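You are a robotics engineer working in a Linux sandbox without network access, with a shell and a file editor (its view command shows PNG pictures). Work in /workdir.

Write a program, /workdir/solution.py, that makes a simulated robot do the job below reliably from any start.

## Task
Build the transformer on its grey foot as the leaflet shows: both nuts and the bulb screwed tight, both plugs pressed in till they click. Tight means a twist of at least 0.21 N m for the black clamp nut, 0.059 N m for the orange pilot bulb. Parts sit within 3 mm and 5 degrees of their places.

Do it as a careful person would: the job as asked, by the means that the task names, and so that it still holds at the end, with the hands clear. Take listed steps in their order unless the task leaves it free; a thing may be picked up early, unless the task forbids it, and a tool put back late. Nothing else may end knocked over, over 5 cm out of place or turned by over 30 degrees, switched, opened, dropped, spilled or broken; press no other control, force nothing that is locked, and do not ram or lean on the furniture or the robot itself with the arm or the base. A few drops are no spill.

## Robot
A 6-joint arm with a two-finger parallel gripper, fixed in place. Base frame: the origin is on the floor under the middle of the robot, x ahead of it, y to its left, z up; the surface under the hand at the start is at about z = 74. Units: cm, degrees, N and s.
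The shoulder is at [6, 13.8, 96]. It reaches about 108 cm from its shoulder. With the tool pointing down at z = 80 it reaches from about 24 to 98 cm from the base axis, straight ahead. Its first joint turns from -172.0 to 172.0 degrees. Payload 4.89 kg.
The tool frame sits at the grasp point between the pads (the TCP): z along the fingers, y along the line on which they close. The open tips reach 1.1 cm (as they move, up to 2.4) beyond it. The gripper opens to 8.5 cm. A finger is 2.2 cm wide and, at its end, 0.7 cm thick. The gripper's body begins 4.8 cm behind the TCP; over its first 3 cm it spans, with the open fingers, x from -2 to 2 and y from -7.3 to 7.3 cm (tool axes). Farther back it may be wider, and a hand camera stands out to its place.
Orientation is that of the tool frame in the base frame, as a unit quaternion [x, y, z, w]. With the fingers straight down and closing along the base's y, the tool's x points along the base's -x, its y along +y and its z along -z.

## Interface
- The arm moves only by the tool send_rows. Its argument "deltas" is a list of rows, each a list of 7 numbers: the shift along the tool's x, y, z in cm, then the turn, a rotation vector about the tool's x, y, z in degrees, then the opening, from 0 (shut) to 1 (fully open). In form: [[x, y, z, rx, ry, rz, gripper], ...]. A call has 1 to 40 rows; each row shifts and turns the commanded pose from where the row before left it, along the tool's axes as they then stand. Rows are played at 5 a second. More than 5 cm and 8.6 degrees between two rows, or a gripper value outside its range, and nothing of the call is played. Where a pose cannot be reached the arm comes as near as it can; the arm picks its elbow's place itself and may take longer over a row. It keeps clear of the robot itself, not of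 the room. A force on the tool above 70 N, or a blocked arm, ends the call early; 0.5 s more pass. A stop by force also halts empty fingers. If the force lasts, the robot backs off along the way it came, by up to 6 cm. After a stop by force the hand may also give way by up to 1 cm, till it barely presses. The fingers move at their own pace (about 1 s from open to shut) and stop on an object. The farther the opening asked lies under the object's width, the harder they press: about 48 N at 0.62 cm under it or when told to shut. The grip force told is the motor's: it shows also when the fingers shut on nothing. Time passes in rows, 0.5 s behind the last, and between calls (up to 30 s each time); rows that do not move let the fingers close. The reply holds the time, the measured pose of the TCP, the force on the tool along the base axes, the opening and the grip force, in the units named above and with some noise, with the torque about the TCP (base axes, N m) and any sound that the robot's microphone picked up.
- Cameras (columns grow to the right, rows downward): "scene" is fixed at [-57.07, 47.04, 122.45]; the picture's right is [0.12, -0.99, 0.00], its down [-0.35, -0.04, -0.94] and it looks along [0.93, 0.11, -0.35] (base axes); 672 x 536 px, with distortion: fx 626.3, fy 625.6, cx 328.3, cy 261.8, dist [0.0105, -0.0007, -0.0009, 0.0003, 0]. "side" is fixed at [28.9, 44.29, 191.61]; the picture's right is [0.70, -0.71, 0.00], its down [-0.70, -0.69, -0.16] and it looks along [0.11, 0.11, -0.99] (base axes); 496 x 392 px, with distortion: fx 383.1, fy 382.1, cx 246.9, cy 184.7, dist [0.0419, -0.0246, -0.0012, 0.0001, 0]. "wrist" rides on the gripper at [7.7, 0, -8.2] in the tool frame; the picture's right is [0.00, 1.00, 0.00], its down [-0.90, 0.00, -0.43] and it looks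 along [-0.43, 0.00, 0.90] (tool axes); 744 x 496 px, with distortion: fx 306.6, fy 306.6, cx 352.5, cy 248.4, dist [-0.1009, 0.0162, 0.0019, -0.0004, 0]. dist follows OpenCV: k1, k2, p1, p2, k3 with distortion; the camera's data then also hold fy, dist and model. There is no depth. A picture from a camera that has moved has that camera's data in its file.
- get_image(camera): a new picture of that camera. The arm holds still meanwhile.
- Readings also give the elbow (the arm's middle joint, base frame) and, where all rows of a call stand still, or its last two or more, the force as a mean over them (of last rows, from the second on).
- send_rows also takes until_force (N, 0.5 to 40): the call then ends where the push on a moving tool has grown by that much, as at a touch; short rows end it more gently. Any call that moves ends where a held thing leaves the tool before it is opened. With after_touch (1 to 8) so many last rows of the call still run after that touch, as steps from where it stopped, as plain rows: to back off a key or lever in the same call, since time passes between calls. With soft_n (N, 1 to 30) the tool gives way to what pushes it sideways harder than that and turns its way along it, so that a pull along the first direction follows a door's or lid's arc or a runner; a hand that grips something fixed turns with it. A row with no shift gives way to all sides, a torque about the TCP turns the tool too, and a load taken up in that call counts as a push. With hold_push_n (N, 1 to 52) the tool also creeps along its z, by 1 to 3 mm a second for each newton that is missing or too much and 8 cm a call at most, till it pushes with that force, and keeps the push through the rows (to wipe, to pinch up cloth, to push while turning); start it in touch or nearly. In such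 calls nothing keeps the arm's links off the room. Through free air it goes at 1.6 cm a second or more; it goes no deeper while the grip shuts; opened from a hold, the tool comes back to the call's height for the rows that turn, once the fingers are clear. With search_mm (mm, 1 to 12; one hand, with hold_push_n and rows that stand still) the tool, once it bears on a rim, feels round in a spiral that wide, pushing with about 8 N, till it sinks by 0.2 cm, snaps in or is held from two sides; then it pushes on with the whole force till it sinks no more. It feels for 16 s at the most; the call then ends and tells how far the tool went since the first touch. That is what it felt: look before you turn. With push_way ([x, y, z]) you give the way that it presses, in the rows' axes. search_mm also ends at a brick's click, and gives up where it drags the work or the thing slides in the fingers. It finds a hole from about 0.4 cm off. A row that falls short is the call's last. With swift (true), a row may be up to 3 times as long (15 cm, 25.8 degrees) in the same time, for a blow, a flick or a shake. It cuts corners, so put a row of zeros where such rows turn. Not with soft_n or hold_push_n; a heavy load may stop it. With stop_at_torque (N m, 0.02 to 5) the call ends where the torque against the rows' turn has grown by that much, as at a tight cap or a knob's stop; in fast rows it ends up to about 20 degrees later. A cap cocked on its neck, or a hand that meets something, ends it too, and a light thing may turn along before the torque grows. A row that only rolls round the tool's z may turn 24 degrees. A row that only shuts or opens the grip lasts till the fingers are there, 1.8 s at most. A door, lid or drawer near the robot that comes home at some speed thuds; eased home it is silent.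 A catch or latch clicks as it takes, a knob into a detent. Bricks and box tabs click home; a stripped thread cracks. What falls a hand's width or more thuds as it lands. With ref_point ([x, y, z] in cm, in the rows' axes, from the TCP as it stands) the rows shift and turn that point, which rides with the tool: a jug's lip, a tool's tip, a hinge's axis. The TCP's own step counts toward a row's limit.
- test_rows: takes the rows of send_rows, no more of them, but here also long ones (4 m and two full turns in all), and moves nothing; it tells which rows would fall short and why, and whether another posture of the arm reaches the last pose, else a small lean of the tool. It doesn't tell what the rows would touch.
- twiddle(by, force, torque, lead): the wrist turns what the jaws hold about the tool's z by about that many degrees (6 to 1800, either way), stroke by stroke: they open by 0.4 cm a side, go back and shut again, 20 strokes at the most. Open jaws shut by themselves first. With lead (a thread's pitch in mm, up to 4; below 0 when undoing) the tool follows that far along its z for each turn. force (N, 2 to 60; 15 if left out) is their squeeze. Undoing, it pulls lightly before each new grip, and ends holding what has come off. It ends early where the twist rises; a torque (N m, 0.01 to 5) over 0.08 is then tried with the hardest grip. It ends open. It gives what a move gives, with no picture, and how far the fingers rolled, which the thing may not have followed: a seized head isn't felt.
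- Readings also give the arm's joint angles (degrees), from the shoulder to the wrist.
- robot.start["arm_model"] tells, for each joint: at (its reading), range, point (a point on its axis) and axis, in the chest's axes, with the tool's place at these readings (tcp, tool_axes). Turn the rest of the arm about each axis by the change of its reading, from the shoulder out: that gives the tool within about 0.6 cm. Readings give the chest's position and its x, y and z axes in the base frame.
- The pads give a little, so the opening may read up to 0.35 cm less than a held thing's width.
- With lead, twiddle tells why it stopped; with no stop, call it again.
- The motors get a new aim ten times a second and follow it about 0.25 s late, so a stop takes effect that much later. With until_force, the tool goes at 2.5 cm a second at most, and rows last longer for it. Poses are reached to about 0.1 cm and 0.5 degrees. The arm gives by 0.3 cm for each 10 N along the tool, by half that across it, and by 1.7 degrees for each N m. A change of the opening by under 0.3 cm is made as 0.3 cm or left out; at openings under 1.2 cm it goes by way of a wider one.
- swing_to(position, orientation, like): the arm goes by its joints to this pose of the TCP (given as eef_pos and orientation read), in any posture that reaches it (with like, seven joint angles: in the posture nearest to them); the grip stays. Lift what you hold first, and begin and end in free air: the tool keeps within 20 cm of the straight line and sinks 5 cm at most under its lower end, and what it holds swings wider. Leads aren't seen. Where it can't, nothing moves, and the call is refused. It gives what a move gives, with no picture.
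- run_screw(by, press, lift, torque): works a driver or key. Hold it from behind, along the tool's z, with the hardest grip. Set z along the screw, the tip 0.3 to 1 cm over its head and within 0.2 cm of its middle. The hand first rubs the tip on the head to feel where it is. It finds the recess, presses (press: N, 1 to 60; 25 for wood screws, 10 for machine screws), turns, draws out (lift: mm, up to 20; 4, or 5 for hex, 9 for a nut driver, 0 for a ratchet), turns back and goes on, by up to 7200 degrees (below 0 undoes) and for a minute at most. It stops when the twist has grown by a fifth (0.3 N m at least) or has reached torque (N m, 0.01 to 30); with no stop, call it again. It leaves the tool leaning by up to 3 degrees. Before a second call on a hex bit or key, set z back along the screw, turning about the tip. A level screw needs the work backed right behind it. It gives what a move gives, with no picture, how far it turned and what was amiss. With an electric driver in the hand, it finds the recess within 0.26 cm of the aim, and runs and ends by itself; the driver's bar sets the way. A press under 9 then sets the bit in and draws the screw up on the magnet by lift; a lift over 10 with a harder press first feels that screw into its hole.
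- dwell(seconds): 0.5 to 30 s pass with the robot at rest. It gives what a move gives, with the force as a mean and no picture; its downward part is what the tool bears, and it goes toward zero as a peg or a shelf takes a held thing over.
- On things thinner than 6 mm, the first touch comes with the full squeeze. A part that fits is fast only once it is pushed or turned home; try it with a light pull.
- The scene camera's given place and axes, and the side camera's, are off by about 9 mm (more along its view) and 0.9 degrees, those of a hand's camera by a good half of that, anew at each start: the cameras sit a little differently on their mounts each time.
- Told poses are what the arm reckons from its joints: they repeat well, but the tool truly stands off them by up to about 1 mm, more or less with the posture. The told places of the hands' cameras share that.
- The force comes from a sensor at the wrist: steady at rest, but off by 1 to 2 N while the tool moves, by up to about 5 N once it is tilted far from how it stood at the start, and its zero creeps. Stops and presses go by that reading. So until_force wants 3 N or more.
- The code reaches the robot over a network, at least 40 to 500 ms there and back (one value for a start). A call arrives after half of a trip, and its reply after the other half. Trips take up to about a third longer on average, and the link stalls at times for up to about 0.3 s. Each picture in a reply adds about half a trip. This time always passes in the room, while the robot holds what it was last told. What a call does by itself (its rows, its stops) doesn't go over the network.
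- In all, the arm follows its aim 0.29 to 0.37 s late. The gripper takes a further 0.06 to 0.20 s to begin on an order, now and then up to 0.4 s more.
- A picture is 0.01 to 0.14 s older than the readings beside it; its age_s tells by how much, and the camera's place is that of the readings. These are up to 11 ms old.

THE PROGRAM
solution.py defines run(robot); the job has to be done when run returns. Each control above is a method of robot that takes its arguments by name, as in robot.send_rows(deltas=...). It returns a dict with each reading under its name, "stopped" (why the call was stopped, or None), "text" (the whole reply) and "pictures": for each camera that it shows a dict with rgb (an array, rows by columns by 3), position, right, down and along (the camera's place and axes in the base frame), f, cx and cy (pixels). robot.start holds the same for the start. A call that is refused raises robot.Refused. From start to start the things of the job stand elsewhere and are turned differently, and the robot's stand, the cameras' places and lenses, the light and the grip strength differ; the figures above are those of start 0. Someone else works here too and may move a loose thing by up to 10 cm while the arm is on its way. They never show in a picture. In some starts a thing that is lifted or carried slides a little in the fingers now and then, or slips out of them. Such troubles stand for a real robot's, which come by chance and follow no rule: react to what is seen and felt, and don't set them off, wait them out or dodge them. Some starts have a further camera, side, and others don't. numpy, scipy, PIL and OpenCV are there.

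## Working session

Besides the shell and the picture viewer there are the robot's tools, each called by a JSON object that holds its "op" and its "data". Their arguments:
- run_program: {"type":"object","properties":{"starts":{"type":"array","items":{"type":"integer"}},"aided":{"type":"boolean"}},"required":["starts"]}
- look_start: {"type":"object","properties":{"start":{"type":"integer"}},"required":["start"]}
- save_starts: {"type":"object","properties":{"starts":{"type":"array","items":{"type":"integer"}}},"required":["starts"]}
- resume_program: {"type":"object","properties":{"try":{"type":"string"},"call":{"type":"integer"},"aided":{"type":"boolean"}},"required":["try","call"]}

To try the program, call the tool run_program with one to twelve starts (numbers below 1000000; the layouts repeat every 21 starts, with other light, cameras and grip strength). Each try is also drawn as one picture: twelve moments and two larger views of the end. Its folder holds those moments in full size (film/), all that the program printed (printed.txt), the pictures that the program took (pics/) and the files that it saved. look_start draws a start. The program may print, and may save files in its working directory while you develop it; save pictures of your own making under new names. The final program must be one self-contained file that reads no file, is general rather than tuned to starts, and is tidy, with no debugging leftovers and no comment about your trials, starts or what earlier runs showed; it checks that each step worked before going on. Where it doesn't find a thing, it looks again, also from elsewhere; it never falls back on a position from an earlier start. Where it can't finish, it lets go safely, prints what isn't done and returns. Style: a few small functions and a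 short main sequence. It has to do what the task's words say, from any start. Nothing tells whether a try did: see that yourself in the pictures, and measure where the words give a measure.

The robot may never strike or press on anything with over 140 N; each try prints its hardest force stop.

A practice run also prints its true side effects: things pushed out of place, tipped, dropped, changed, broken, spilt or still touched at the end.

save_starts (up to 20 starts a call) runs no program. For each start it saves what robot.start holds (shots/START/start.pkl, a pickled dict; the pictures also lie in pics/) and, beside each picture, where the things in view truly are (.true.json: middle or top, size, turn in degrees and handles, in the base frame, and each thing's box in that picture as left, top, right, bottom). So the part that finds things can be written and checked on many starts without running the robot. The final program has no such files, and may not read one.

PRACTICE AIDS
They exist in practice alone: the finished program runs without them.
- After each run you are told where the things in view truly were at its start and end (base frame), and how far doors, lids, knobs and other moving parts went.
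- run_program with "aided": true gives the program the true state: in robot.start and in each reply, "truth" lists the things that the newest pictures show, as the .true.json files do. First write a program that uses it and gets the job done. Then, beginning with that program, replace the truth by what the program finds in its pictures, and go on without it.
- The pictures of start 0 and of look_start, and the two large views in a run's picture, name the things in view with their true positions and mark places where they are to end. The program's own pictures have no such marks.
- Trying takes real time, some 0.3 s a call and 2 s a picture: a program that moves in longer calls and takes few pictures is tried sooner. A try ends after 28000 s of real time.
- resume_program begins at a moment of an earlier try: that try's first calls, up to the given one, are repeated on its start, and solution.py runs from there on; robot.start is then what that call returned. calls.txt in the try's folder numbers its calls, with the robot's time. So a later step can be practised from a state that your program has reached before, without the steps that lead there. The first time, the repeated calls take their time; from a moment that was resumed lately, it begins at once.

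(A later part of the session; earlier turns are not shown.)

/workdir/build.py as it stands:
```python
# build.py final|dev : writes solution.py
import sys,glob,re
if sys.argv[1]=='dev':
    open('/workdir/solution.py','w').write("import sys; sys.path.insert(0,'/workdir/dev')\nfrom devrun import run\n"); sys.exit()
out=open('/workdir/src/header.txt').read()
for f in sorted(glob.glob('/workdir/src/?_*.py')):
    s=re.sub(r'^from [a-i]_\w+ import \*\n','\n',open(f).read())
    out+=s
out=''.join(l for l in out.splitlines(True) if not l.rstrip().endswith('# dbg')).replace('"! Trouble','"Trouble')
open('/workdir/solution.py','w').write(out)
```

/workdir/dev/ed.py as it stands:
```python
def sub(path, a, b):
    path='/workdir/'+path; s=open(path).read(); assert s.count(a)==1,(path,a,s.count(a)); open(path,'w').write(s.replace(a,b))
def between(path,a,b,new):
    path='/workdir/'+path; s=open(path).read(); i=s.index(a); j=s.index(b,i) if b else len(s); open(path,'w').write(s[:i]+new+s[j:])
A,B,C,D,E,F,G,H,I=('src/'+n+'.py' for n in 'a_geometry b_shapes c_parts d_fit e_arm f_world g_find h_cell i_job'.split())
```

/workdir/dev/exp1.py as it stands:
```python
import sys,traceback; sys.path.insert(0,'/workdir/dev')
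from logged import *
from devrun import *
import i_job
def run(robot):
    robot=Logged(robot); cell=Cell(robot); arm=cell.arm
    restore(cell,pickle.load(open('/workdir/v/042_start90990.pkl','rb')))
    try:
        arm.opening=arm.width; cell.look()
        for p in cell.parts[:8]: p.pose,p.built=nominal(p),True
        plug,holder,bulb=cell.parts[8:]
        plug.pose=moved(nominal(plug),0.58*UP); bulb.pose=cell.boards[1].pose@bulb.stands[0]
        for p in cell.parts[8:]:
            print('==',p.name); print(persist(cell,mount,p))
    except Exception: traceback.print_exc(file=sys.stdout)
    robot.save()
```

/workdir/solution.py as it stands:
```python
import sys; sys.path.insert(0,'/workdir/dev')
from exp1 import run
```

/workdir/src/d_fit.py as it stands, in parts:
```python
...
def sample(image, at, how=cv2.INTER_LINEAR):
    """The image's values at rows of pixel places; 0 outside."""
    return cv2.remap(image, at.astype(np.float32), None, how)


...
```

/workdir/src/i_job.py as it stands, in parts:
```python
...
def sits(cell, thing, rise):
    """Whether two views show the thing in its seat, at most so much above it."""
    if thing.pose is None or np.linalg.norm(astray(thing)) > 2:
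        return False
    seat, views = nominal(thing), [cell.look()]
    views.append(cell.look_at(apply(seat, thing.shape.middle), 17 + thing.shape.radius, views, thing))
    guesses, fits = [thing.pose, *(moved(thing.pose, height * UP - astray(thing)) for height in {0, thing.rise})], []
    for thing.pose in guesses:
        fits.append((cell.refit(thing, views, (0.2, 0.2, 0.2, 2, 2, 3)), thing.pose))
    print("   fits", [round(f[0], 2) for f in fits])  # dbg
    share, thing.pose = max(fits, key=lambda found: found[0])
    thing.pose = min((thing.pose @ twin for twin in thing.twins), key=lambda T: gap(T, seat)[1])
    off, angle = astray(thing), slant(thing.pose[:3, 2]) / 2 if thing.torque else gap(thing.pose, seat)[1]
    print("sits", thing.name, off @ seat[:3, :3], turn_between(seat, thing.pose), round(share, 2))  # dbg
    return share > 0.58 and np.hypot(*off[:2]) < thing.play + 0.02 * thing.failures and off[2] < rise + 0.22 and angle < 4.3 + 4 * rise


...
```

{"op": "resume_program", "data": {"try": "042_start90990", "call": 334}}

```text
start 90990: the program ran to its end; ended at 1520 s after 158 calls; force stops 0; side effects: none; picture: runs/043_start90990/film.png
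truly, at the start (base frame, cm): transformer foot middle [70.4, 11.0, 81.3], turned -176.0 degrees; iron core middle [56.6, 33.6, 78.8], turned -51.0 degrees; blue coil middle [96.3, 40.0, 76.6], turned 52.0 degrees; red coil middle [48.9, -40.8, 77.2], turned -79.0 degrees; iron yoke middle [57.0, 44.9, 75.9], turned -144.0 degrees; rubber saddle middle [41.7, 13.1, 74.7], turned -168.0 degrees; clamp bar middle [73.2, 47.5, 76.2], turned -59.0 degrees; black clamp nut middle [73.8, -39.1, 75.7], turned 157.0 degrees; black clamp nut middle [68.1, -7.1, 74.8], turned -12.0 degrees; yellow link plug middle [77.8, -44.8, 74.9], turned 161.0 degrees; white bulb holder middle [75.5, -13.7, 74.9], turned 104.0 degrees; orange pilot bulb middle [60.6, -28.6, 75.8], turned -86.0 degrees; right transformer parts board middle [66.6, -28.8, 75.2], turned -88.0 degrees
truly, at the end (base frame, cm): transformer foot middle [70.4, 11.0, 81.3], turned -176.0 degrees; iron core middle [70.4, 10.0, 79.7], turned 4.0 degrees; blue coil middle [73.8, 12.2, 80.4], turned -177.0 degrees; red coil middle [66.8, 11.8, 80.4], turned -178.0 degrees; iron yoke middle [70.4, 10.0, 84.6], turned -176.0 degrees; rubber saddle middle [70.4, 10.0, 85.5], turned -176.0 degrees; clamp bar middle [70.5, 10.1, 86.7], turned 4.0 degrees; black clamp nut middle [62.2, 9.4, 88.0], turned -173.0 degrees; black clamp nut middle [78.6, 10.6, 88.0], turned 6.0 degrees; yellow link plug middle [73.6, 15.2, 79.8], turned 3.0 degrees; white bulb holder middle [66.7, 14.8, 80.3], turned 2.0 degrees; orange pilot bulb middle [66.7, 14.8, 83.2], turned -97.0 degrees; transformer leaflet middle [93.1, 7.0, 87.3], turned -90.0 degrees; left transformer parts board middle [62.9, 41.4, 74.8], turned -59.0 degrees
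```

```bash
cd /workdir; python build.py final; grep -v '^  #' runs/043_start90990/log.txt | cut -c1-200 | head -80; grep -n snap runs/043_start90990/log.txt | cut -c1-200
```

```text
== plug
   fits [np.float64(0.33), np.float64(0.5), np.float64(0.33)]
sits plug [-0.27 -0.13  0.17] [-0.73  1.51  1.43] 0.5
   ledge plug 1.8 1.19 (array([-3.6 , -3.88,  6.46]), np.True_)
   ledge plug 5.6 1.39 (array([-3.6 , -3.89,  6.46]), np.True_)
   ledge plug 9.0 1.07 (array([-3.6 , -3.89,  6.46]), np.True_)
   ledge plug 11.6 0.81 (array([-3.6 , -3.89,  6.46]), np.True_)
locate plug 1.39 [-0.15 -0.26  0.49]
take plug shift [0.   0.37] [0.98 0.96] lean 15.0 grasp [0.   1.82 0.41] [1. 0. 0.] [ 0.   -0.97  0.26] 5.2 None
   pull 0.8 6
locate plug 1.11 [-0.06 -0.02 -0.15]
take plug shift [0.04 1.32] [0.86 0.84] lean 51.0 grasp [ 0.   -1.57  2.95] [-1.  0.  0.] [ 0.    0.61 -0.79] 5.2 blue coil
   held [ 0.01 -0.    0.01] [-0.04  0.05  0.06] 0.87
      base [-0.    0.05 -0.02] [ 0.02 -0.01  0.91] 0.9
   held [-0. -0. -0.] [-0.    0.01  0.01] 0.9
      base [ 0.02 -0.   -0.  ] [ 0.  -0.   0.1] 0.91
down to 0.44
searched to 0.39
rocked to -0.0
   fits [np.float64(0.96), np.float64(0.63), np.float64(0.96)]
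sits plug [0.04 0.01 0.55] [-0.38  1.44 -0.31] 0.96
   fits [np.float64(0.97), np.float64(0.97), np.float64(0.97)]
sits plug [-0.04  0.04 -0.08] [ 0.36 -0.27 -0.91] 0.97
True
== holder
locate holder 1.16 [ 0.01  0.05 -0.02]
take holder shift [0.01 0.29] [0.96 0.94] lean 1.0 grasp [0.   2.58 0.9 ] [1. 0. 0.] [ 0. -1.  0.] 5.2 None
locate holder 0.93 [ 0.   -0.12 -0.04]
take holder shift [0.02 0.67] [0.82 0.81] lean 52.0 grasp [0.   1.57 2.95] [1. 0. 0.] [ 0.   -0.61 -0.79] 5.2 red coil
   slid? 0.34 0.88
   held [ 0.28 -0.03  0.06] [ 0.09  6.33 -0.08] 0.88
      base [ 0.02  0.06 -0.02] [ 0.01  0.   -0.1 ] 0.88
   felt [ 0.03  0.   -0.08]
   held [-0. -0. -0.] [ 0.08 -0.02 -0.07] 0.87
      base [ 0.01  0.02 -0.02] [ 0.01 -0.    0.2 ] 0.89
down to 0.76
searched to 0.05
   fits [np.float64(0.92), np.float64(0.55), np.float64(0.92)]
sits holder [0.02 0.12 0.58] [-1.43  0.61 -0.92] 0.92
   fits [np.float64(0.58), np.float64(0.9), np.float64(0.89)]
sits holder [-0.09  0.03 -0.06] [-0.48 -0.22 -1.28] 0.9
True
== bulb
take bulb shift [0.01 0.  ] [0.89 0.85] lean 0.0 grasp [0.   0.   4.31] [1. 0. 0.] [ 0. -0. -1.] 3.4 holder
   lean [-0.09 -0.11  0.05] 0.89
   slid? 0.63 0.68
   held [ 0.   -0.01 -0.  ] [-0.03  0.02 -0.  ] 0.63
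      base [-0.01  0.   -0.  ] [ 0.   -0.    0.21] 0.91
   felt [ 0.02  0.   -0.03]
   held [-0.  0. -0.] [-0.01 -0.01 -0.  ] 0.66
      base [-0.  0. -0.] [-0.   -0.    0.02] 0.9
down to 0.13
   fits [np.float64(0.94), np.float64(0.94), np.float64(0.94)]
sits bulb [-0.14  0.01  0.54] [ 0.    0.   -1.04] 0.94
   twist 0.11 3
   fits [np.float64(0.95), np.float64(0.95), np.float64(0.94)]
sits bulb [-0.1  -0.13  0.06] [ 0.    0.   -1.04] 0.95
True
80:  #59 1212s 22  p=73.61 15.16 84.37 F=-0.1 0.3 -0.2 M=-0.04 -0.04 -0.02 w=0.0/31  {'heard': 'snap'}
151:  #112 1346s 18  p=66.51 14.65 85.34 F=0.4 0.3 -0.2 M=-0.02 0.03 -0.02 w=0.0/31  {'heard': 'snap'}
```

View /workdir/runs/043_start90990/film.png

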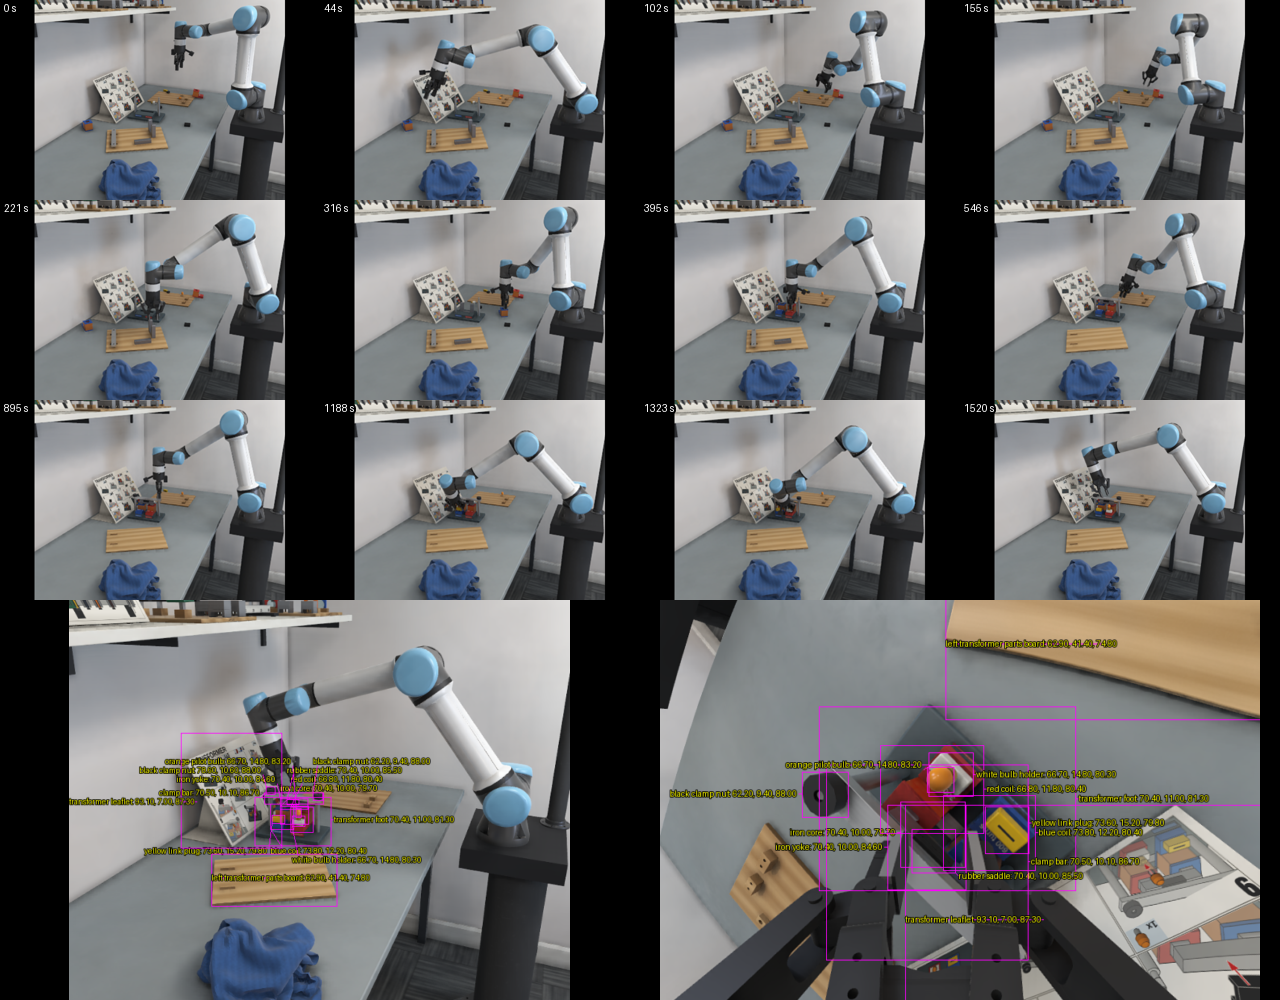

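```bash
cd /workdir; cat runs/03[0-9]*/log.txt runs/04*/log.txt | awk '/^sits/{n=$2; a[n]=a[n]" "$NF} END{for(k in a)print k,a[k]}' | python -c "
import sys,numpy as np
for l in sys.stdin:
    n,*v=l.split(); v=np.sort([float(x) for x in v]); print(n,len(v),v[:16],np.median(v))"
```

```text
core 44 [0.68 0.69 0.69 0.7  0.72 0.73 0.75 0.75 0.76 0.76 0.77 0.78 0.78 0.78
 0.79 0.79] 0.82
yoke 47 [0.69 0.78 0.78 0.79 0.81 0.83 0.84 0.84 0.85 0.85 0.86 0.86 0.87 0.87
 0.88 0.89] 0.9
nut 155 [0.36 0.69 0.7  0.7  0.7  0.71 0.72 0.72 0.72 0.72 0.72 0.72 0.73 0.73
 0.73 0.73] 0.83
red 43 [0.78 0.78 0.78 0.8  0.81 0.81 0.81 0.82 0.82 0.82 0.82 0.82 0.82 0.82
 0.82 0.83] 0.86
bulb 93 [0.63 0.66 0.69 0.7  0.7  0.71 0.72 0.73 0.73 0.73 0.73 0.75 0.75 0.78
 0.78 0.78] 0.88
saddle 55 [0.55 0.75 0.75 0.75 0.78 0.78 0.78 0.79 0.8  0.8  0.81 0.81 0.81 0.82
 0.82 0.83] 0.86
holder 94 [0.56 0.83 0.83 0.84 0.84 0.84 0.85 0.85 0.86 0.86 0.87 0.87 0.87 0.87
 0.87 0.87] 0.91
plug 88 [0.5  0.8  0.82 0.83 0.86 0.86 0.87 0.87 0.87 0.87 0.87 0.89 0.89 0.89
 0.89 0.9 ] 0.93
bar 42 [0.63 0.78 0.8  0.8  0.81 0.82 0.82 0.84 0.84 0.84 0.84 0.84 0.85 0.85
 0.86 0.86] 0.89
blue 44 [0.78 0.8  0.81 0.81 0.82 0.82 0.82 0.82 0.82 0.83 0.83 0.83 0.84 0.84
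 0.84 0.84] 0.85
```

```bash
cd /workdir/dev; cat > t.py <<'EOF'
from ed import *
sub(I,'''    return share > 0.58 and np.hypot''','''    least = 0.7 if thing.rise and not thing.torque else 0.58      # a plug that lies across its socket matches in part
    return share > least and np.hypot''')
EOF
python t.py; cd ..; python build.py final; cp solution.py v/final_044.py; python build.py dev; cat dev/sum.py; python -c "
import random; s=random.SystemRandom().sample(range(100,10**6),12); print(s,[x%21 for x in s])"
```

```text
# sum.py PREFIX: one compact line per step of each run
import sys,glob,re,numpy as np
for d in sorted(glob.glob(f'/workdir/runs/{sys.argv[1]}*')):
    out=d.split('/')[-1]+':'; t=''
    for l in open(d+'/log.txt'):
        l=l.rstrip(); w=l.split()
        if l.startswith('=='): out+=f" | {l[3:7].strip()}@{w[-2]}"; t=w[-1]
        elif l.startswith('take'): out+=' '+{'None':'B','board':'S'}.get(w[-1],'')+'L'+re.search(r'lean (\d+)',l)[1]
        elif l.startswith('down to'): out+=f' d{float(w[-1]):.1f}' if abs(float(w[-1]))>.22 else ''
        elif l.startswith('drag'): out+=' DRAG'
        elif l.startswith('searched'): out+=f' s{float(w[-1]):.1f}'
        elif l.startswith('rocked'): out+=f' r{float(w[-1]):.1f}'
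        elif l.startswith('   slid'): out+=' slid' if float(w[2])>float(w[1])+.15 else f' low{w[1]}'
        elif l.startswith('   felt'): out+=' f'+re.findall(r'-?\d+\.\d*',l)[2]
        elif l.startswith('sits'):
            v=[float(x) for x in re.findall(r'-?\d+\.\d*',l)]; o=np.hypot(*v[:2]); out+=f' off{o:.2f}'*int(o>.14)+f' sh{v[6]}'*int(v[6]<.68)+f' yaw{v[5]:.0f}'*int(abs(v[5])>3 and 'nut' not in l and 'bulb' not in l)
        elif l.startswith('   pull'): out+=f' PULL{w[1]}'
        elif l.startswith('   lean'): v=[float(x) for x in re.findall(r'-?\d+\.\d*',l)]; out+=f' LEAN{np.hypot(*v[:2]):.2f}'*int(np.hypot(*v[:2])>.15)
        elif l.startswith('   twist'): out+=f' T{w[1]}'
        elif l.startswith('locate'):
            v=[float(x) for x in re.findall(r'-?\d+\.\d*',l)]
            if len(v)<4 or v[0]<.45 or max(map(abs,v[1:]))>1: out+=f' ({l[7:]})'
        elif l.startswith('watch'):
            v=[float(x) for x in re.findall(r'-?\d+\.\d*',l)]; out+=f' W{np.hypot(*v[-3:-1]):.2f}'*int(np.hypot(*v[-3:-1])>.06)
        elif l.startswith(('follow wide','!','No view')): out+=f'\n      [{l[:100]}]'
        elif 'heard' in l and "'snap'" not in l: out+=' HEARD'+l.split("'heard':")[1][:20]
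    print(out,t)
[395914, 850475, 98669, 561496, 385321, 247982, 208260, 751193, 409803, 281559, 499207, 267130] [1, 17, 11, 19, 13, 14, 3, 2, 9, 12, 16, 10]
```

{"op": "run_program", "data": {"starts": [395914,850475,98669,561496,385321,247982,208260,751193,409803,281559,499207,267130]}}

```text
start 395914: the program ran to its end; ended at 1462 s after 539 calls; force stops 0; side effects: none; picture: runs/044_start395914/film.png
truly, at the start (base frame, cm): transformer foot middle [64.6, -7.0, 81.3], turned 104.0 degrees; iron core middle [86.0, 20.7, 77.9], turned -164.0 degrees; blue coil middle [58.5, 18.7, 77.5], turned -118.0 degrees; red coil middle [53.5, -30.9, 77.5], turned -27.0 degrees; iron yoke middle [49.0, 20.3, 75.9], turned -83.0 degrees; rubber saddle middle [43.5, 40.2, 74.7], turned -67.0 degrees; clamp bar middle [74.0, 31.4, 76.2], turned -75.0 degrees; black clamp nut middle [47.8, -55.1, 75.7], turned 154.0 degrees; black clamp nut middle [75.7, -40.0, 75.7], turned -83.0 degrees; yellow link plug middle [71.4, -56.2, 74.9], turned -82.0 degrees; white bulb holder middle [56.8, -60.6, 74.9], turned -131.0 degrees; orange pilot bulb middle [61.3, -51.3, 75.8], turned 129.0 degrees; right transformer parts board middle [59.9, -42.5, 75.2], turned -77.0 degrees
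truly, at the end (base frame, cm): transformer foot middle [64.6, -7.0, 81.3], turned 104.0 degrees; iron core middle [63.5, -7.2, 79.7], turned -76.0 degrees; blue coil middle [66.3, -10.2, 80.4], turned 103.0 degrees; red coil middle [64.6, -3.4, 80.4], turned 102.0 degrees; iron yoke middle [63.6, -7.2, 84.6], turned 104.0 degrees; rubber saddle middle [63.6, -7.2, 85.5], turned 104.0 degrees; clamp bar middle [63.6, -7.2, 86.7], turned -76.0 degrees; black clamp nut middle [61.6, 0.7, 88.0], turned 133.0 degrees; black clamp nut middle [65.5, -15.2, 88.0], turned -80.0 degrees; yellow link plug middle [69.3, -9.6, 79.8], turned 103.0 degrees; white bulb holder middle [67.6, -2.8, 80.3], turned 102.0 degrees; orange pilot bulb middle [67.6, -2.8, 83.2], turned -137.0 degrees; transformer leaflet middle [88.1, -8.0, 87.3], turned -90.0 degrees; left transformer parts board middle [62.3, 28.3, 74.8], turned -75.0 degrees; right transformer parts board middle [59.9, -42.5, 75.2], turned -77.0 degrees
! Trouble: the arm stopped on its way: stopped in row 6: the held thing left the tool; the commanded pose is now the measured one.
! Trouble: the arm stopped on its way: stopped in row 14: the held thing left the tool; the commanded pose is now the measured one.

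start 850475: the program ran to its end; ended at 1469 s after 448 calls; force stops 0; side effects: none; picture: runs/044_start850475/film.png
truly, at the start (base frame, cm): transformer foot middle [33.2, 58.6, 81.3], turned 99.0 degrees; iron core middle [-14.5, 58.3, 75.0], turned 124.0 degrees; blue coil middle [9.0, 84.8, 76.6], turned -62.0 degrees; red coil middle [46.5, 37.9, 76.6], turned 125.0 degrees; iron yoke middle [13.6, 39.0, 75.5], turned 113.0 degrees; rubber saddle middle [-3.2, 58.2, 75.6], turned -8.0 degrees; clamp bar middle [2.3, 68.8, 76.2], turned 9.0 degrees; black clamp nut middle [66.3, 84.5, 74.8], turned 69.0 degrees; black clamp nut middle [79.9, 72.2, 75.0], turned 19.0 degrees; yellow link plug middle [60.5, 43.7, 75.8], turned -173.0 degrees; white bulb holder middle [49.7, 56.3, 74.9], turned -111.0 degrees; orange pilot bulb middle [57.9, 65.8, 75.8], turned 44.0 degrees; left transformer parts board middle [4.1, 56.9, 74.8], turned 9.0 degrees
truly, at the end (base frame, cm): transformer foot middle [33.2, 58.6, 81.3], turned 99.0 degrees; iron core middle [32.2, 58.4, 79.7], turned 99.0 degrees; blue coil middle [34.7, 55.3, 80.4], turned 100.0 degrees; red coil middle [33.5, 62.2, 80.4], turned 99.0 degrees; iron yoke middle [32.3, 58.4, 84.6], turned 99.0 degrees; rubber saddle middle [32.3, 58.3, 85.5], turned -81.0 degrees; clamp bar middle [32.1, 58.4, 86.7], turned 100.0 degrees; black clamp nut middle [33.5, 50.3, 88.0], turned 77.0 degrees; black clamp nut middle [30.8, 66.5, 88.0], turned 21.0 degrees; yellow link plug middle [37.7, 55.8, 79.8], turned -80.0 degrees; white bulb holder middle [36.5, 62.7, 80.3], turned -81.0 degrees; orange pilot bulb middle [36.5, 62.7, 83.2], turned -90.0 degrees; transformer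 leaflet middle [38.0, 83.1, 87.3], turned 0.0 degrees; left transformer parts board middle [4.1, 56.9, 74.8], turned 9.0 degrees; right transformer parts board middle [70.5, 53.8, 75.2], turned 6.0 degrees

start 98669: the program ran to its end; ended at 2967 s after 1054 calls; force stops 0; side effects: none; picture: runs/044_start98669/film.png
truly, at the start (base frame, cm): transformer foot middle [35.8, 57.5, 81.3], turned -68.0 degrees; iron core middle [6.9, 45.2, 78.8], turned -3.0 degrees; blue coil middle [-9.8, 39.3, 77.1], turned 38.0 degrees; red coil middle [63.5, 63.8, 77.5], turned 116.0 degrees; iron yoke middle [26.4, 37.1, 75.0], turned 158.0 degrees; rubber saddle middle [16.2, 54.1, 75.2], turned 37.0 degrees; clamp bar middle [2.7, 69.6, 76.2], turned -1.0 degrees; black clamp nut middle [81.7, 48.3, 75.7], turned -16.0 degrees; black clamp nut middle [73.5, 60.7, 75.7], turned -151.0 degrees; yellow link plug middle [78.1, 46.5, 75.8], turned 21.0 degrees; white bulb holder middle [69.9, 50.9, 75.8], turned -151.0 degrees; orange pilot bulb middle [74.2, 78.2, 74.9], turned 77.0 degrees; left transformer parts board middle [2.5, 57.6, 74.8], turned -1.0 degrees; transformer leaflet middle [38.0, 83.1, 87.3], turned 0.0 degrees
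truly, at the end (base frame, cm): transformer foot middle [35.8, 57.5, 81.3], turned -68.0 degrees; iron core middle [36.7, 57.9, 79.7], turned 112.0 degrees; blue coil middle [33.6, 60.4, 80.4], turned -68.0 degrees; red coil middle [36.3, 53.9, 80.4], turned -66.0 degrees; iron yoke middle [36.7, 57.9, 84.6], turned -67.0 degrees; rubber saddle middle [36.8, 57.9, 85.5], turned 113.0 degrees; clamp bar middle [36.7, 57.9, 86.7], turned 112.0 degrees; black clamp nut middle [39.9, 50.3, 88.0], turned 58.0 degrees; black clamp nut middle [33.6, 65.5, 88.0], turned -94.0 degrees; yellow link plug middle [30.8, 59.2, 79.8], turned 112.0 degrees; white bulb holder middle [33.5, 52.7, 80.3], turned 114.0 degrees; orange pilot bulb middle [102.9, 69.2, 74.9], turned -103.0 degrees; left transformer parts board middle [2.5, 57.6, 74.8], turned -1.0 degrees; transformer leaflet middle [38.0, 83.1, 87.3], turned 0.0 degrees
! Trouble: there is no way to take the bulb.
! Trouble: the bulb is not to be found.
! Trouble: the bulb is not to be found.
! Trouble: the saddle has slipped in the fingers.
! Trouble: the bulb is not to be found.
! Trouble: the bulb is not to be found.
! Trouble: the bulb is not to be found.
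! Trouble: the bulb is not to be found.
! Trouble: the bulb is not to be found.
! Trouble: the bulb is not to be found.
! GAVE UP bulb

start 561496: the program ran to its end; ended at 1369 s after 516 calls; force stops 0; side effects: none; picture: runs/044_start561496/film.png
truly, at the start (base frame, cm): transformer foot middle [52.9, -50.1, 81.3], turned -135.0 degrees; iron core middle [59.7, -29.3, 78.8], turned -57.0 degrees; blue coil middle [44.2, -40.9, 76.6], turned 120.0 degrees; red coil middle [19.3, -39.1, 76.6], turned -119.0 degrees; iron yoke middle [47.5, -20.8, 75.0], turned 62.0 degrees; rubber saddle middle [80.8, -17.5, 75.6], turned -13.0 degrees; clamp bar middle [85.2, -26.1, 76.2], turned -110.0 degrees; black clamp nut middle [19.8, -89.8, 74.8], turned 20.0 degrees; black clamp nut middle [60.3, -58.3, 74.8], turned -131.0 degrees; yellow link plug middle [28.1, -90.3, 74.9], turned 14.0 degrees; white bulb holder middle [32.4, -45.2, 74.9], turned -70.0 degrees; orange pilot bulb middle [29.1, -61.7, 75.8], turned -70.0 degrees; right transformer parts board middle [30.1, -72.6, 75.2], turned -127.0 degrees; transformer leaflet middle [70.8, -67.9, 87.3], turned -135.0 degrees
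truly, at the end (base frame, cm): transformer foot middle [52.9, -50.0, 81.3], turned -135.0 degrees; iron core middle [53.6, -50.7, 79.7], turned -135.0 degrees; blue coil middle [54.7, -46.9, 80.4], turned -135.0 degrees; red coil middle [49.7, -51.8, 80.4], turned -136.0 degrees; iron yoke middle [53.6, -50.8, 84.6], turned 45.0 degrees; rubber saddle middle [53.7, -50.7, 85.5], turned -135.0 degrees; clamp bar middle [53.6, -50.8, 86.7], turned -135.0 degrees; black clamp nut middle [47.8, -56.5, 88.0], turned -42.0 degrees; black clamp nut middle [59.4, -45.0, 88.0], turned -73.0 degrees; yellow link plug middle [52.5, -44.8, 79.8], turned -135.0 degrees; white bulb holder middle [47.5, -49.6, 80.3], turned 44.0 degrees; orange pilot bulb middle [47.5, -49.6, 83.2], turned 129.0 degrees; right transformer parts board middle [30.1, -72.5, 75.2], turned -127.0 degrees; transformer leaflet middle [70.8, -67.9, 87.3], turned -135.0 degrees; left transformer parts board middle [74.0, -21.9, 74.8], turned -110.0 degrees
! Trouble: the arm stopped on its way: stopped in row 6: the held thing left the tool; the commanded pose is now the measured one.
! Trouble: the holder does not sit in its place.

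start 385321: the program ran to its end; ended at 1388 s after 469 calls; force stops 0; side effects: none; picture: runs/044_start385321/film.png
truly, at the start (base frame, cm): transformer foot middle [59.6, 45.5, 81.3], turned -126.0 degrees; iron core middle [50.6, 84.9, 77.9], turned 94.0 degrees; blue coil middle [19.2, 64.5, 77.5], turned -89.0 degrees; red coil middle [54.6, 23.1, 76.6], turned -21.0 degrees; iron yoke middle [35.5, 45.3, 75.0], turned -141.0 degrees; rubber saddle middle [21.0, 51.4, 75.2], turned -174.0 degrees; clamp bar middle [42.2, 72.4, 76.2], turned -45.0 degrees; black clamp nut middle [74.7, 34.5, 75.7], turned -106.0 degrees; black clamp nut middle [75.0, 41.8, 74.8], turned -40.0 degrees; yellow link plug middle [85.9, 8.7, 75.8], turned -28.0 degrees; white bulb holder middle [85.0, 31.3, 75.8], turned 136.0 degrees; orange pilot bulb middle [92.0, 23.7, 75.8], turned -111.0 degrees; left transformer parts board middle [33.7, 63.9, 74.8], turned -45.0 degrees
truly, at the end (base frame, cm): transformer foot middle [59.6, 45.5, 81.3], turned -126.0 degrees; iron core middle [60.4, 44.9, 79.7], turned -126.0 degrees; blue coil middle [60.9, 48.9, 80.4], turned -126.0 degrees; red coil middle [56.8, 43.2, 80.4], turned -127.0 degrees; iron yoke middle [60.5, 45.0, 84.6], turned -126.0 degrees; rubber saddle middle [60.5, 45.0, 85.5], turned -126.0 degrees; clamp bar middle [60.4, 44.9, 86.7], turned -126.0 degrees; black clamp nut middle [55.5, 38.3, 88.0], turned -89.0 degrees; black clamp nut middle [65.2, 51.5, 88.0], turned -34.0 degrees; yellow link plug middle [58.4, 50.7, 79.8], turned 54.0 degrees; white bulb holder middle [54.4, 45.1, 80.3], turned 53.0 degrees; orange pilot bulb middle [54.4, 45.0, 83.2], turned 53.0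 degrees; transformer leaflet middle [73.3, 65.6, 87.3], turned -45.0 degrees; left transformer parts board middle [33.7, 63.9, 74.8], turned -45.0 degrees; right transformer parts board middle [82.8, 23.0, 75.2], turned -26.0 degrees
! Trouble: the holder does not go in.

start 247982: the program ran to its end; ended at 1318 s after 423 calls; force stops 0; side effects: none; picture: runs/044_start247982/film.png
truly, at the start (base frame, cm): transformer foot middle [63.0, 1.3, 81.3], turned -95.0 degrees; iron core middle [69.7, 48.7, 78.8], turned -60.0 degrees; blue coil middle [71.2, 23.3, 77.2], turned -121.0 degrees; red coil middle [90.0, -30.1, 76.6], turned 79.0 degrees; iron yoke middle [54.4, 23.3, 75.5], turned 155.0 degrees; rubber saddle middle [57.7, 39.3, 75.6], turned 6.0 degrees; clamp bar middle [78.0, 37.4, 76.2], turned -91.0 degrees; black clamp nut middle [32.2, -14.3, 74.8], turned 75.0 degrees; black clamp nut middle [72.3, -30.6, 75.7], turned 175.0 degrees; yellow link plug middle [45.0, -20.5, 75.0], turned -158.0 degrees; white bulb holder middle [50.9, -44.8, 75.8], turned -130.0 degrees; orange pilot bulb middle [72.3, -39.0, 75.8], turned 102.0 degrees; right transformer parts board middle [62.8, -30.1, 75.2], turned -78.0 degrees
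truly, at the end (base frame, cm): transformer foot middle [63.0, 1.3, 81.3], turned -95.0 degrees; iron core middle [64.1, 1.3, 79.7], turned -95.0 degrees; blue coil middle [62.4, 4.9, 80.4], turned -95.0 degrees; red coil middle [61.8, -2.0, 80.4], turned -96.0 degrees; iron yoke middle [64.1, 1.3, 84.6], turned 85.0 degrees; rubber saddle middle [64.1, 1.3, 85.5], turned -95.0 degrees; clamp bar middle [64.0, 1.2, 86.7], turned 85.0 degrees; black clamp nut middle [63.3, -6.9, 88.0], turned 86.0 degrees; black clamp nut middle [64.8, 9.4, 88.0], turned -146.0 degrees; yellow link plug middle [59.4, 5.1, 79.8], turned 85.0 degrees; white bulb holder middle [58.8, -1.7, 80.3], turned 84.0 degrees; orange pilot bulb middle [58.8, -1.7, 83.2], turned 144.0 degrees; transformer leaflet middle [88.1, 2.0, 87.3], turned -90.0 degrees; right transformer parts board middle [62.8, -30.1, 75.2], turned -78.0 degrees; left transformer parts board middle [66.0, 37.6, 74.8], turned -91.0 degrees

start 208260: the program ran to its end; ended at 1386 s after 466 calls; force stops 0; side effects: none; picture: runs/044_start208260/film.png
truly, at the start (base frame, cm): transformer foot middle [37.0, 57.7, 81.3], turned 111.0 degrees; iron core middle [10.2, 42.6, 78.8], turned -21.0 degrees; blue coil middle [8.5, 83.0, 76.6], turned -48.0 degrees; red coil middle [57.5, 55.4, 77.5], turned -117.0 degrees; iron yoke middle [16.0, 66.5, 75.9], turned -78.0 degrees; rubber saddle middle [18.9, 58.4, 75.2], turned -69.0 degrees; clamp bar middle [3.1, 68.9, 76.2], turned 18.0 degrees; black clamp nut middle [65.0, 64.7, 75.7], turned 102.0 degrees; black clamp nut middle [83.0, 49.7, 75.7], turned -10.0 degrees; yellow link plug middle [60.5, 39.4, 75.0], turned 8.0 degrees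; white bulb holder middle [74.8, 77.0, 74.9], turned 126.0 degrees; orange pilot bulb middle [76.3, 51.1, 75.8], turned -75.0 degrees
truly, at the end (base frame, cm): transformer foot middle [37.0, 57.7, 81.3], turned 111.0 degrees; iron core middle [36.0, 57.3, 79.7], turned 111.0 degrees; blue coil middle [39.1, 54.8, 80.4], turned 112.0 degrees; red coil middle [36.6, 61.3, 80.4], turned 110.0 degrees; iron yoke middle [36.0, 57.3, 84.6], turned -69.0 degrees; rubber saddle middle [36.0, 57.3, 85.5], turned -69.0 degrees; clamp bar middle [36.0, 57.3, 86.7], turned 111.0 degrees; black clamp nut middle [39.0, 49.7, 88.0], turned 108.0 degrees; black clamp nut middle [33.1, 64.9, 88.0], turned -13.0 degrees; yellow link plug middle [41.9, 55.9, 79.8], turned -68.0 degrees; white bulb holder middle [39.5, 62.3, 80.3], turned -70.0 degrees; orange pilot bulb middle [39.5, 62.3, 83.2], turned -107.0 degrees; transformer leaflet middle [38.0, 83.1, 87.3], turned 0.0 degrees; right transformer parts board middle [69.5, 57.9, 75.2], turned 9.0 degrees; left transformer parts board middle [6.9, 57.5, 74.8], turned 18.0 degrees
! Trouble: the bar does not come along.

start 751193: the program ran to its end; ended at 1269 s after 435 calls; force stops 2, the hardest at 70 N; side effects: none; picture: runs/044_start751193/film.png
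truly, at the start (base frame, cm): transformer foot middle [73.4, 28.5, 81.3], turned -32.0 degrees; iron core middle [46.7, 33.3, 78.8], turned 41.0 degrees; blue coil middle [51.3, 16.9, 76.6], turned 155.0 degrees; red coil middle [86.3, -14.3, 77.3], turned -161.0 degrees; iron yoke middle [63.2, 41.5, 75.0], turned -158.0 degrees; rubber saddle middle [28.4, 55.2, 74.7], turned -26.0 degrees; clamp bar middle [53.1, 55.5, 76.2], turned -44.0 degrees; black clamp nut middle [63.8, 15.5, 74.8], turned -157.0 degrees; black clamp nut middle [109.2, 25.4, 74.8], turned -169.0 degrees; yellow link plug middle [64.2, 0.7, 74.9], turned -108.0 degrees; white bulb holder middle [82.8, 2.2, 75.1], turned 66.0 degrees; orange pilot bulb middle [87.2, -4.6, 75.8], turned 36.0 degrees
truly, at the end (base frame, cm): transformer foot middle [73.4, 28.5, 81.3], turned -32.0 degrees; iron core middle [73.9, 29.3, 79.7], turned -32.0 degrees; blue coil middle [69.8, 29.5, 80.4], turned -31.0 degrees; red coil middle [75.8, 25.8, 80.4], turned -32.0 degrees; iron yoke middle [73.9, 29.3, 84.6], turned 148.0 degrees; rubber saddle middle [73.9, 29.3, 85.5], turned -32.0 degrees; clamp bar middle [74.0, 29.3, 86.7], turned -32.0 degrees; black clamp nut middle [80.9, 25.0, 88.0], turned 151.0 degrees; black clamp nut middle [66.9, 33.7, 88.0], turned 87.0 degrees; yellow link plug middle [68.3, 26.9, 79.8], turned 149.0 degrees; white bulb holder middle [74.2, 23.2, 80.3], turned 148.0 degrees; orange pilot bulb middle [74.2, 23.2, 83.2], turned 91.0 degrees; transformer leaflet middle [88.4, 44.6, 87.3], turned -43.0 degrees; right transformer parts board middle [98.0, -1.2, 75.2], turned -35.0 degrees; left transformer parts board middle [44.7, 46.9, 74.8], turned -44.0 degrees

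start 409803: the program ran to its end; ended at 1215 s after 408 calls; force stops 0; side effects: none; picture: runs/044_start409803/film.png
truly, at the start (base frame, cm): transformer foot middle [63.3, -7.0, 81.3], turned -69.0 degrees; iron core middle [42.1, 10.2, 77.9], turned 35.0 degrees; blue coil middle [90.5, 28.7, 76.6], turned 87.0 degrees; red coil middle [84.8, -38.3, 76.6], turned 54.0 degrees; iron yoke middle [52.4, 25.8, 75.9], turned -91.0 degrees; rubber saddle middle [64.7, 38.2, 75.2], turned -31.0 degrees; clamp bar middle [74.9, 22.3, 76.2], turned -102.0 degrees; black clamp nut middle [76.7, -42.3, 75.7], turned -50.0 degrees; black clamp nut middle [58.0, -51.0, 75.1], turned -130.0 degrees; yellow link plug middle [66.5, -26.7, 75.8], turned 179.0 degrees; white bulb holder middle [72.1, -52.8, 74.9], turned -148.0 degrees; orange pilot bulb middle [62.2, -58.7, 74.9], turned -174.0 degrees; left transformer parts board middle [63.2, 24.7, 74.8], turned -102.0 degrees; transformer leaflet middle [88.4, -9.3, 87.3], turned -90.0 degrees
truly, at the end (base frame, cm): transformer foot middle [63.3, -7.0, 81.3], turned -69.0 degrees; iron core middle [64.2, -6.7, 79.7], turned -69.0 degrees; blue coil middle [61.1, -4.1, 80.4], turned -68.0 degrees; red coil middle [63.6, -10.6, 80.4], turned -70.0 degrees; iron yoke middle [64.2, -6.7, 84.6], turned 111.0 degrees; rubber saddle middle [64.2, -6.6, 85.5], turned -68.0 degrees; clamp bar middle [64.2, -6.7, 86.7], turned 111.0 degrees; black clamp nut middle [61.2, 1.0, 88.0], turned -30.0 degrees; black clamp nut middle [67.2, -14.3, 88.0], turned -153.0 degrees; yellow link plug middle [58.3, -5.3, 79.8], turned 112.0 degrees; white bulb holder middle [60.8, -11.7, 80.3], turned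 110.0 degrees; orange pilot bulb middle [60.8, -11.7, 83.2], turned -98.0 degrees; right transformer parts board middle [60.5, -36.8, 75.2], turned -82.0 degrees; transformer leaflet middle [88.4, -9.3, 87.3], turned -90.0 degrees; left transformer parts board middle [63.2, 24.7, 74.8], turned -102.0 degrees

start 281559: the program ran to its end; ended at 1342 s after 407 calls; force stops 0; side effects: none; picture: runs/044_start281559/film.png
truly, at the start (base frame, cm): transformer foot middle [48.2, 58.0, 81.3], turned -3.0 degrees; iron core middle [18.0, 43.7, 78.8], turned -26.0 degrees; blue coil middle [42.2, 35.6, 76.6], turned -49.0 degrees; red coil middle [67.4, 65.2, 77.5], turned 8.0 degrees; iron yoke middle [15.3, 86.1, 75.0], turned 42.0 degrees; rubber saddle middle [2.7, 56.8, 75.6], turned -127.0 degrees; clamp bar middle [8.8, 69.7, 76.2], turned 15.0 degrees; black clamp nut middle [57.6, 35.0, 74.8], turned 115.0 degrees; black clamp nut middle [89.8, 45.8, 75.7], turned -20.0 degrees; yellow link plug middle [73.9, 40.0, 75.8], turned -5.0 degrees; white bulb holder middle [72.0, 64.8, 75.8], turned 17.0 degrees; orange pilot bulb middle [68.0, 48.3, 74.9], turned -110.0 degrees; left transformer parts board middle [12.0, 58.2, 74.8], turned 15.0 degrees
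truly, at the end (base frame, cm): transformer foot middle [48.2, 58.0, 81.3], turned -3.0 degrees; iron core middle [48.3, 59.0, 79.7], turned -3.0 degrees; blue coil middle [44.6, 57.2, 80.4], turned -3.0 degrees; red coil middle [51.7, 56.8, 80.4], turned -4.0 degrees; iron yoke middle [48.2, 59.0, 84.6], turned -3.0 degrees; rubber saddle middle [48.2, 59.0, 85.5], turned 177.0 degrees; clamp bar middle [48.3, 59.0, 86.7], turned -3.0 degrees; black clamp nut middle [56.4, 58.6, 88.0], turned 90.0 degrees; black clamp nut middle [40.1, 59.4, 88.0], turned 0.0 degrees; yellow link plug middle [44.5, 54.2, 79.8], turned 177.0 degrees; white bulb holder middle [51.5, 53.8, 80.3], turned 176.0 degrees; orange pilot bulb middle [51.5, 53.8, 83.2], turned -90.0 degrees; transformer leaflet middle [49.6, 83.3, 87.3], turned 0.0 degrees; right transformer parts board middle [80.9, 55.7, 75.2], turned 10.0 degrees; left transformer parts board middle [12.0, 58.2, 74.8], turned 15.0 degrees

start 499207: the program ran to its end; ended at 1366 s after 484 calls; force stops 0; side effects: none; picture: runs/044_start499207/film.png
truly, at the start (base frame, cm): transformer foot middle [41.8, 58.9, 81.3], turned -14.0 degrees; iron core middle [-1.1, 57.1, 78.8], turned 130.0 degrees; blue coil middle [18.0, 32.9, 76.6], turned 76.0 degrees; red coil middle [96.3, 49.6, 76.6], turned 70.0 degrees; iron yoke middle [34.4, 37.7, 75.0], turned 70.0 degrees; rubber saddle middle [25.0, 63.7, 74.7], turned -130.0 degrees; clamp bar middle [8.2, 70.6, 76.2], turned 7.0 degrees; black clamp nut middle [63.1, 62.2, 75.0], turned 47.0 degrees; black clamp nut middle [85.8, 67.3, 75.7], turned -174.0 degrees; yellow link plug middle [66.6, 53.3, 75.8], turned 23.0 degrees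; white bulb holder middle [62.2, 57.4, 75.4], turned -178.0 degrees; orange pilot bulb middle [59.3, 53.6, 74.9], turned 118.0 degrees; left transformer parts board middle [9.7, 58.6, 74.8], turned 7.0 degrees
truly, at the end (base frame, cm): transformer foot middle [41.8, 58.9, 81.3], turned -14.0 degrees; iron core middle [42.0, 59.9, 79.7], turned -14.0 degrees; blue coil middle [38.1, 58.8, 80.4], turned -14.0 degrees; red coil middle [44.9, 57.1, 80.4], turned -15.0 degrees; iron yoke middle [42.0, 59.9, 84.6], turned -15.0 degrees; rubber saddle middle [42.1, 59.8, 85.5], turned 165.0 degrees; clamp bar middle [42.1, 59.9, 86.7], turned -14.0 degrees; black clamp nut middle [34.1, 61.9, 88.0], turned 18.0 degrees; black clamp nut middle [50.0, 57.9, 88.0], turned 170.0 degrees; yellow link plug middle [37.4, 55.9, 79.8], turned 166.0 degrees; white bulb holder middle [44.2, 54.1, 80.3], turned 165.0 degrees; orange pilot bulb middle [44.2, 54.1, 83.2], turned -87.0 degrees; transformer leaflet middle [43.0, 83.1, 87.3], turned 0.0 degrees; right transformer parts board middle [76.0, 53.3, 75.2], turned -5.0 degrees; left transformer parts board middle [9.7, 58.6, 74.8], turned 7.0 degrees
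! Trouble: there is no way to take the bulb.
! Trouble: the yoke does not come along.

start 267130: the program ran to its end; ended at 1246 s after 422 calls; force stops 0; side effects: none; picture: runs/044_start267130/film.png
truly, at the start (base frame, cm): transformer foot middle [63.2, -7.6, 81.3], turned -63.0 degrees; iron core middle [66.8, 44.8, 77.9], turned 177.0 degrees; blue coil middle [58.8, 18.4, 77.5], turned 163.0 degrees; red coil middle [71.3, -51.0, 77.5], turned 120.0 degrees; iron yoke middle [51.2, 20.4, 75.9], turned -100.0 degrees; rubber saddle middle [46.6, 31.0, 75.6], turned -171.0 degrees; clamp bar middle [73.7, 28.2, 76.2], turned -94.0 degrees; black clamp nut middle [80.1, -45.9, 74.8], turned 97.0 degrees; black clamp nut middle [59.2, -57.2, 75.3], turned -92.0 degrees; yellow link plug middle [43.4, -47.4, 74.9], turned -28.0 degrees; white bulb holder middle [56.5, -49.0, 75.9], turned 165.0 degrees; orange pilot bulb middle [75.8, -28.3, 74.9], turned 66.0 degrees; right transformer parts board middle [61.5, -43.6, 75.2], turned -84.0 degrees
truly, at the end (base frame, cm): transformer foot middle [63.2, -7.6, 81.3], turned -63.0 degrees; iron core middle [64.1, -7.2, 79.7], turned 117.0 degrees; blue coil middle [60.8, -4.9, 80.4], turned -63.0 degrees; red coil middle [63.9, -11.2, 80.4], turned -65.0 degrees; iron yoke middle [64.1, -7.2, 84.6], turned 117.0 degrees; rubber saddle middle [64.1, -7.2, 85.5], turned 117.0 degrees; clamp bar middle [64.1, -7.2, 86.7], turned 117.0 degrees; black clamp nut middle [60.3, 0.1, 88.0], turned 29.0 degrees; black clamp nut middle [67.8, -14.5, 88.0], turned -95.0 degrees; yellow link plug middle [58.1, -6.3, 79.8], turned 117.0 degrees; white bulb holder middle [61.2, -12.5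, 80.3], turned 115.0 degrees; orange pilot bulb middle [61.2, -12.5, 83.2], turned -108.0 degrees; transformer leaflet middle [88.1, -8.0, 87.3], turned -90.0 degrees; right transformer parts board middle [61.5, -43.7, 75.2], turned -84.0 degrees
```

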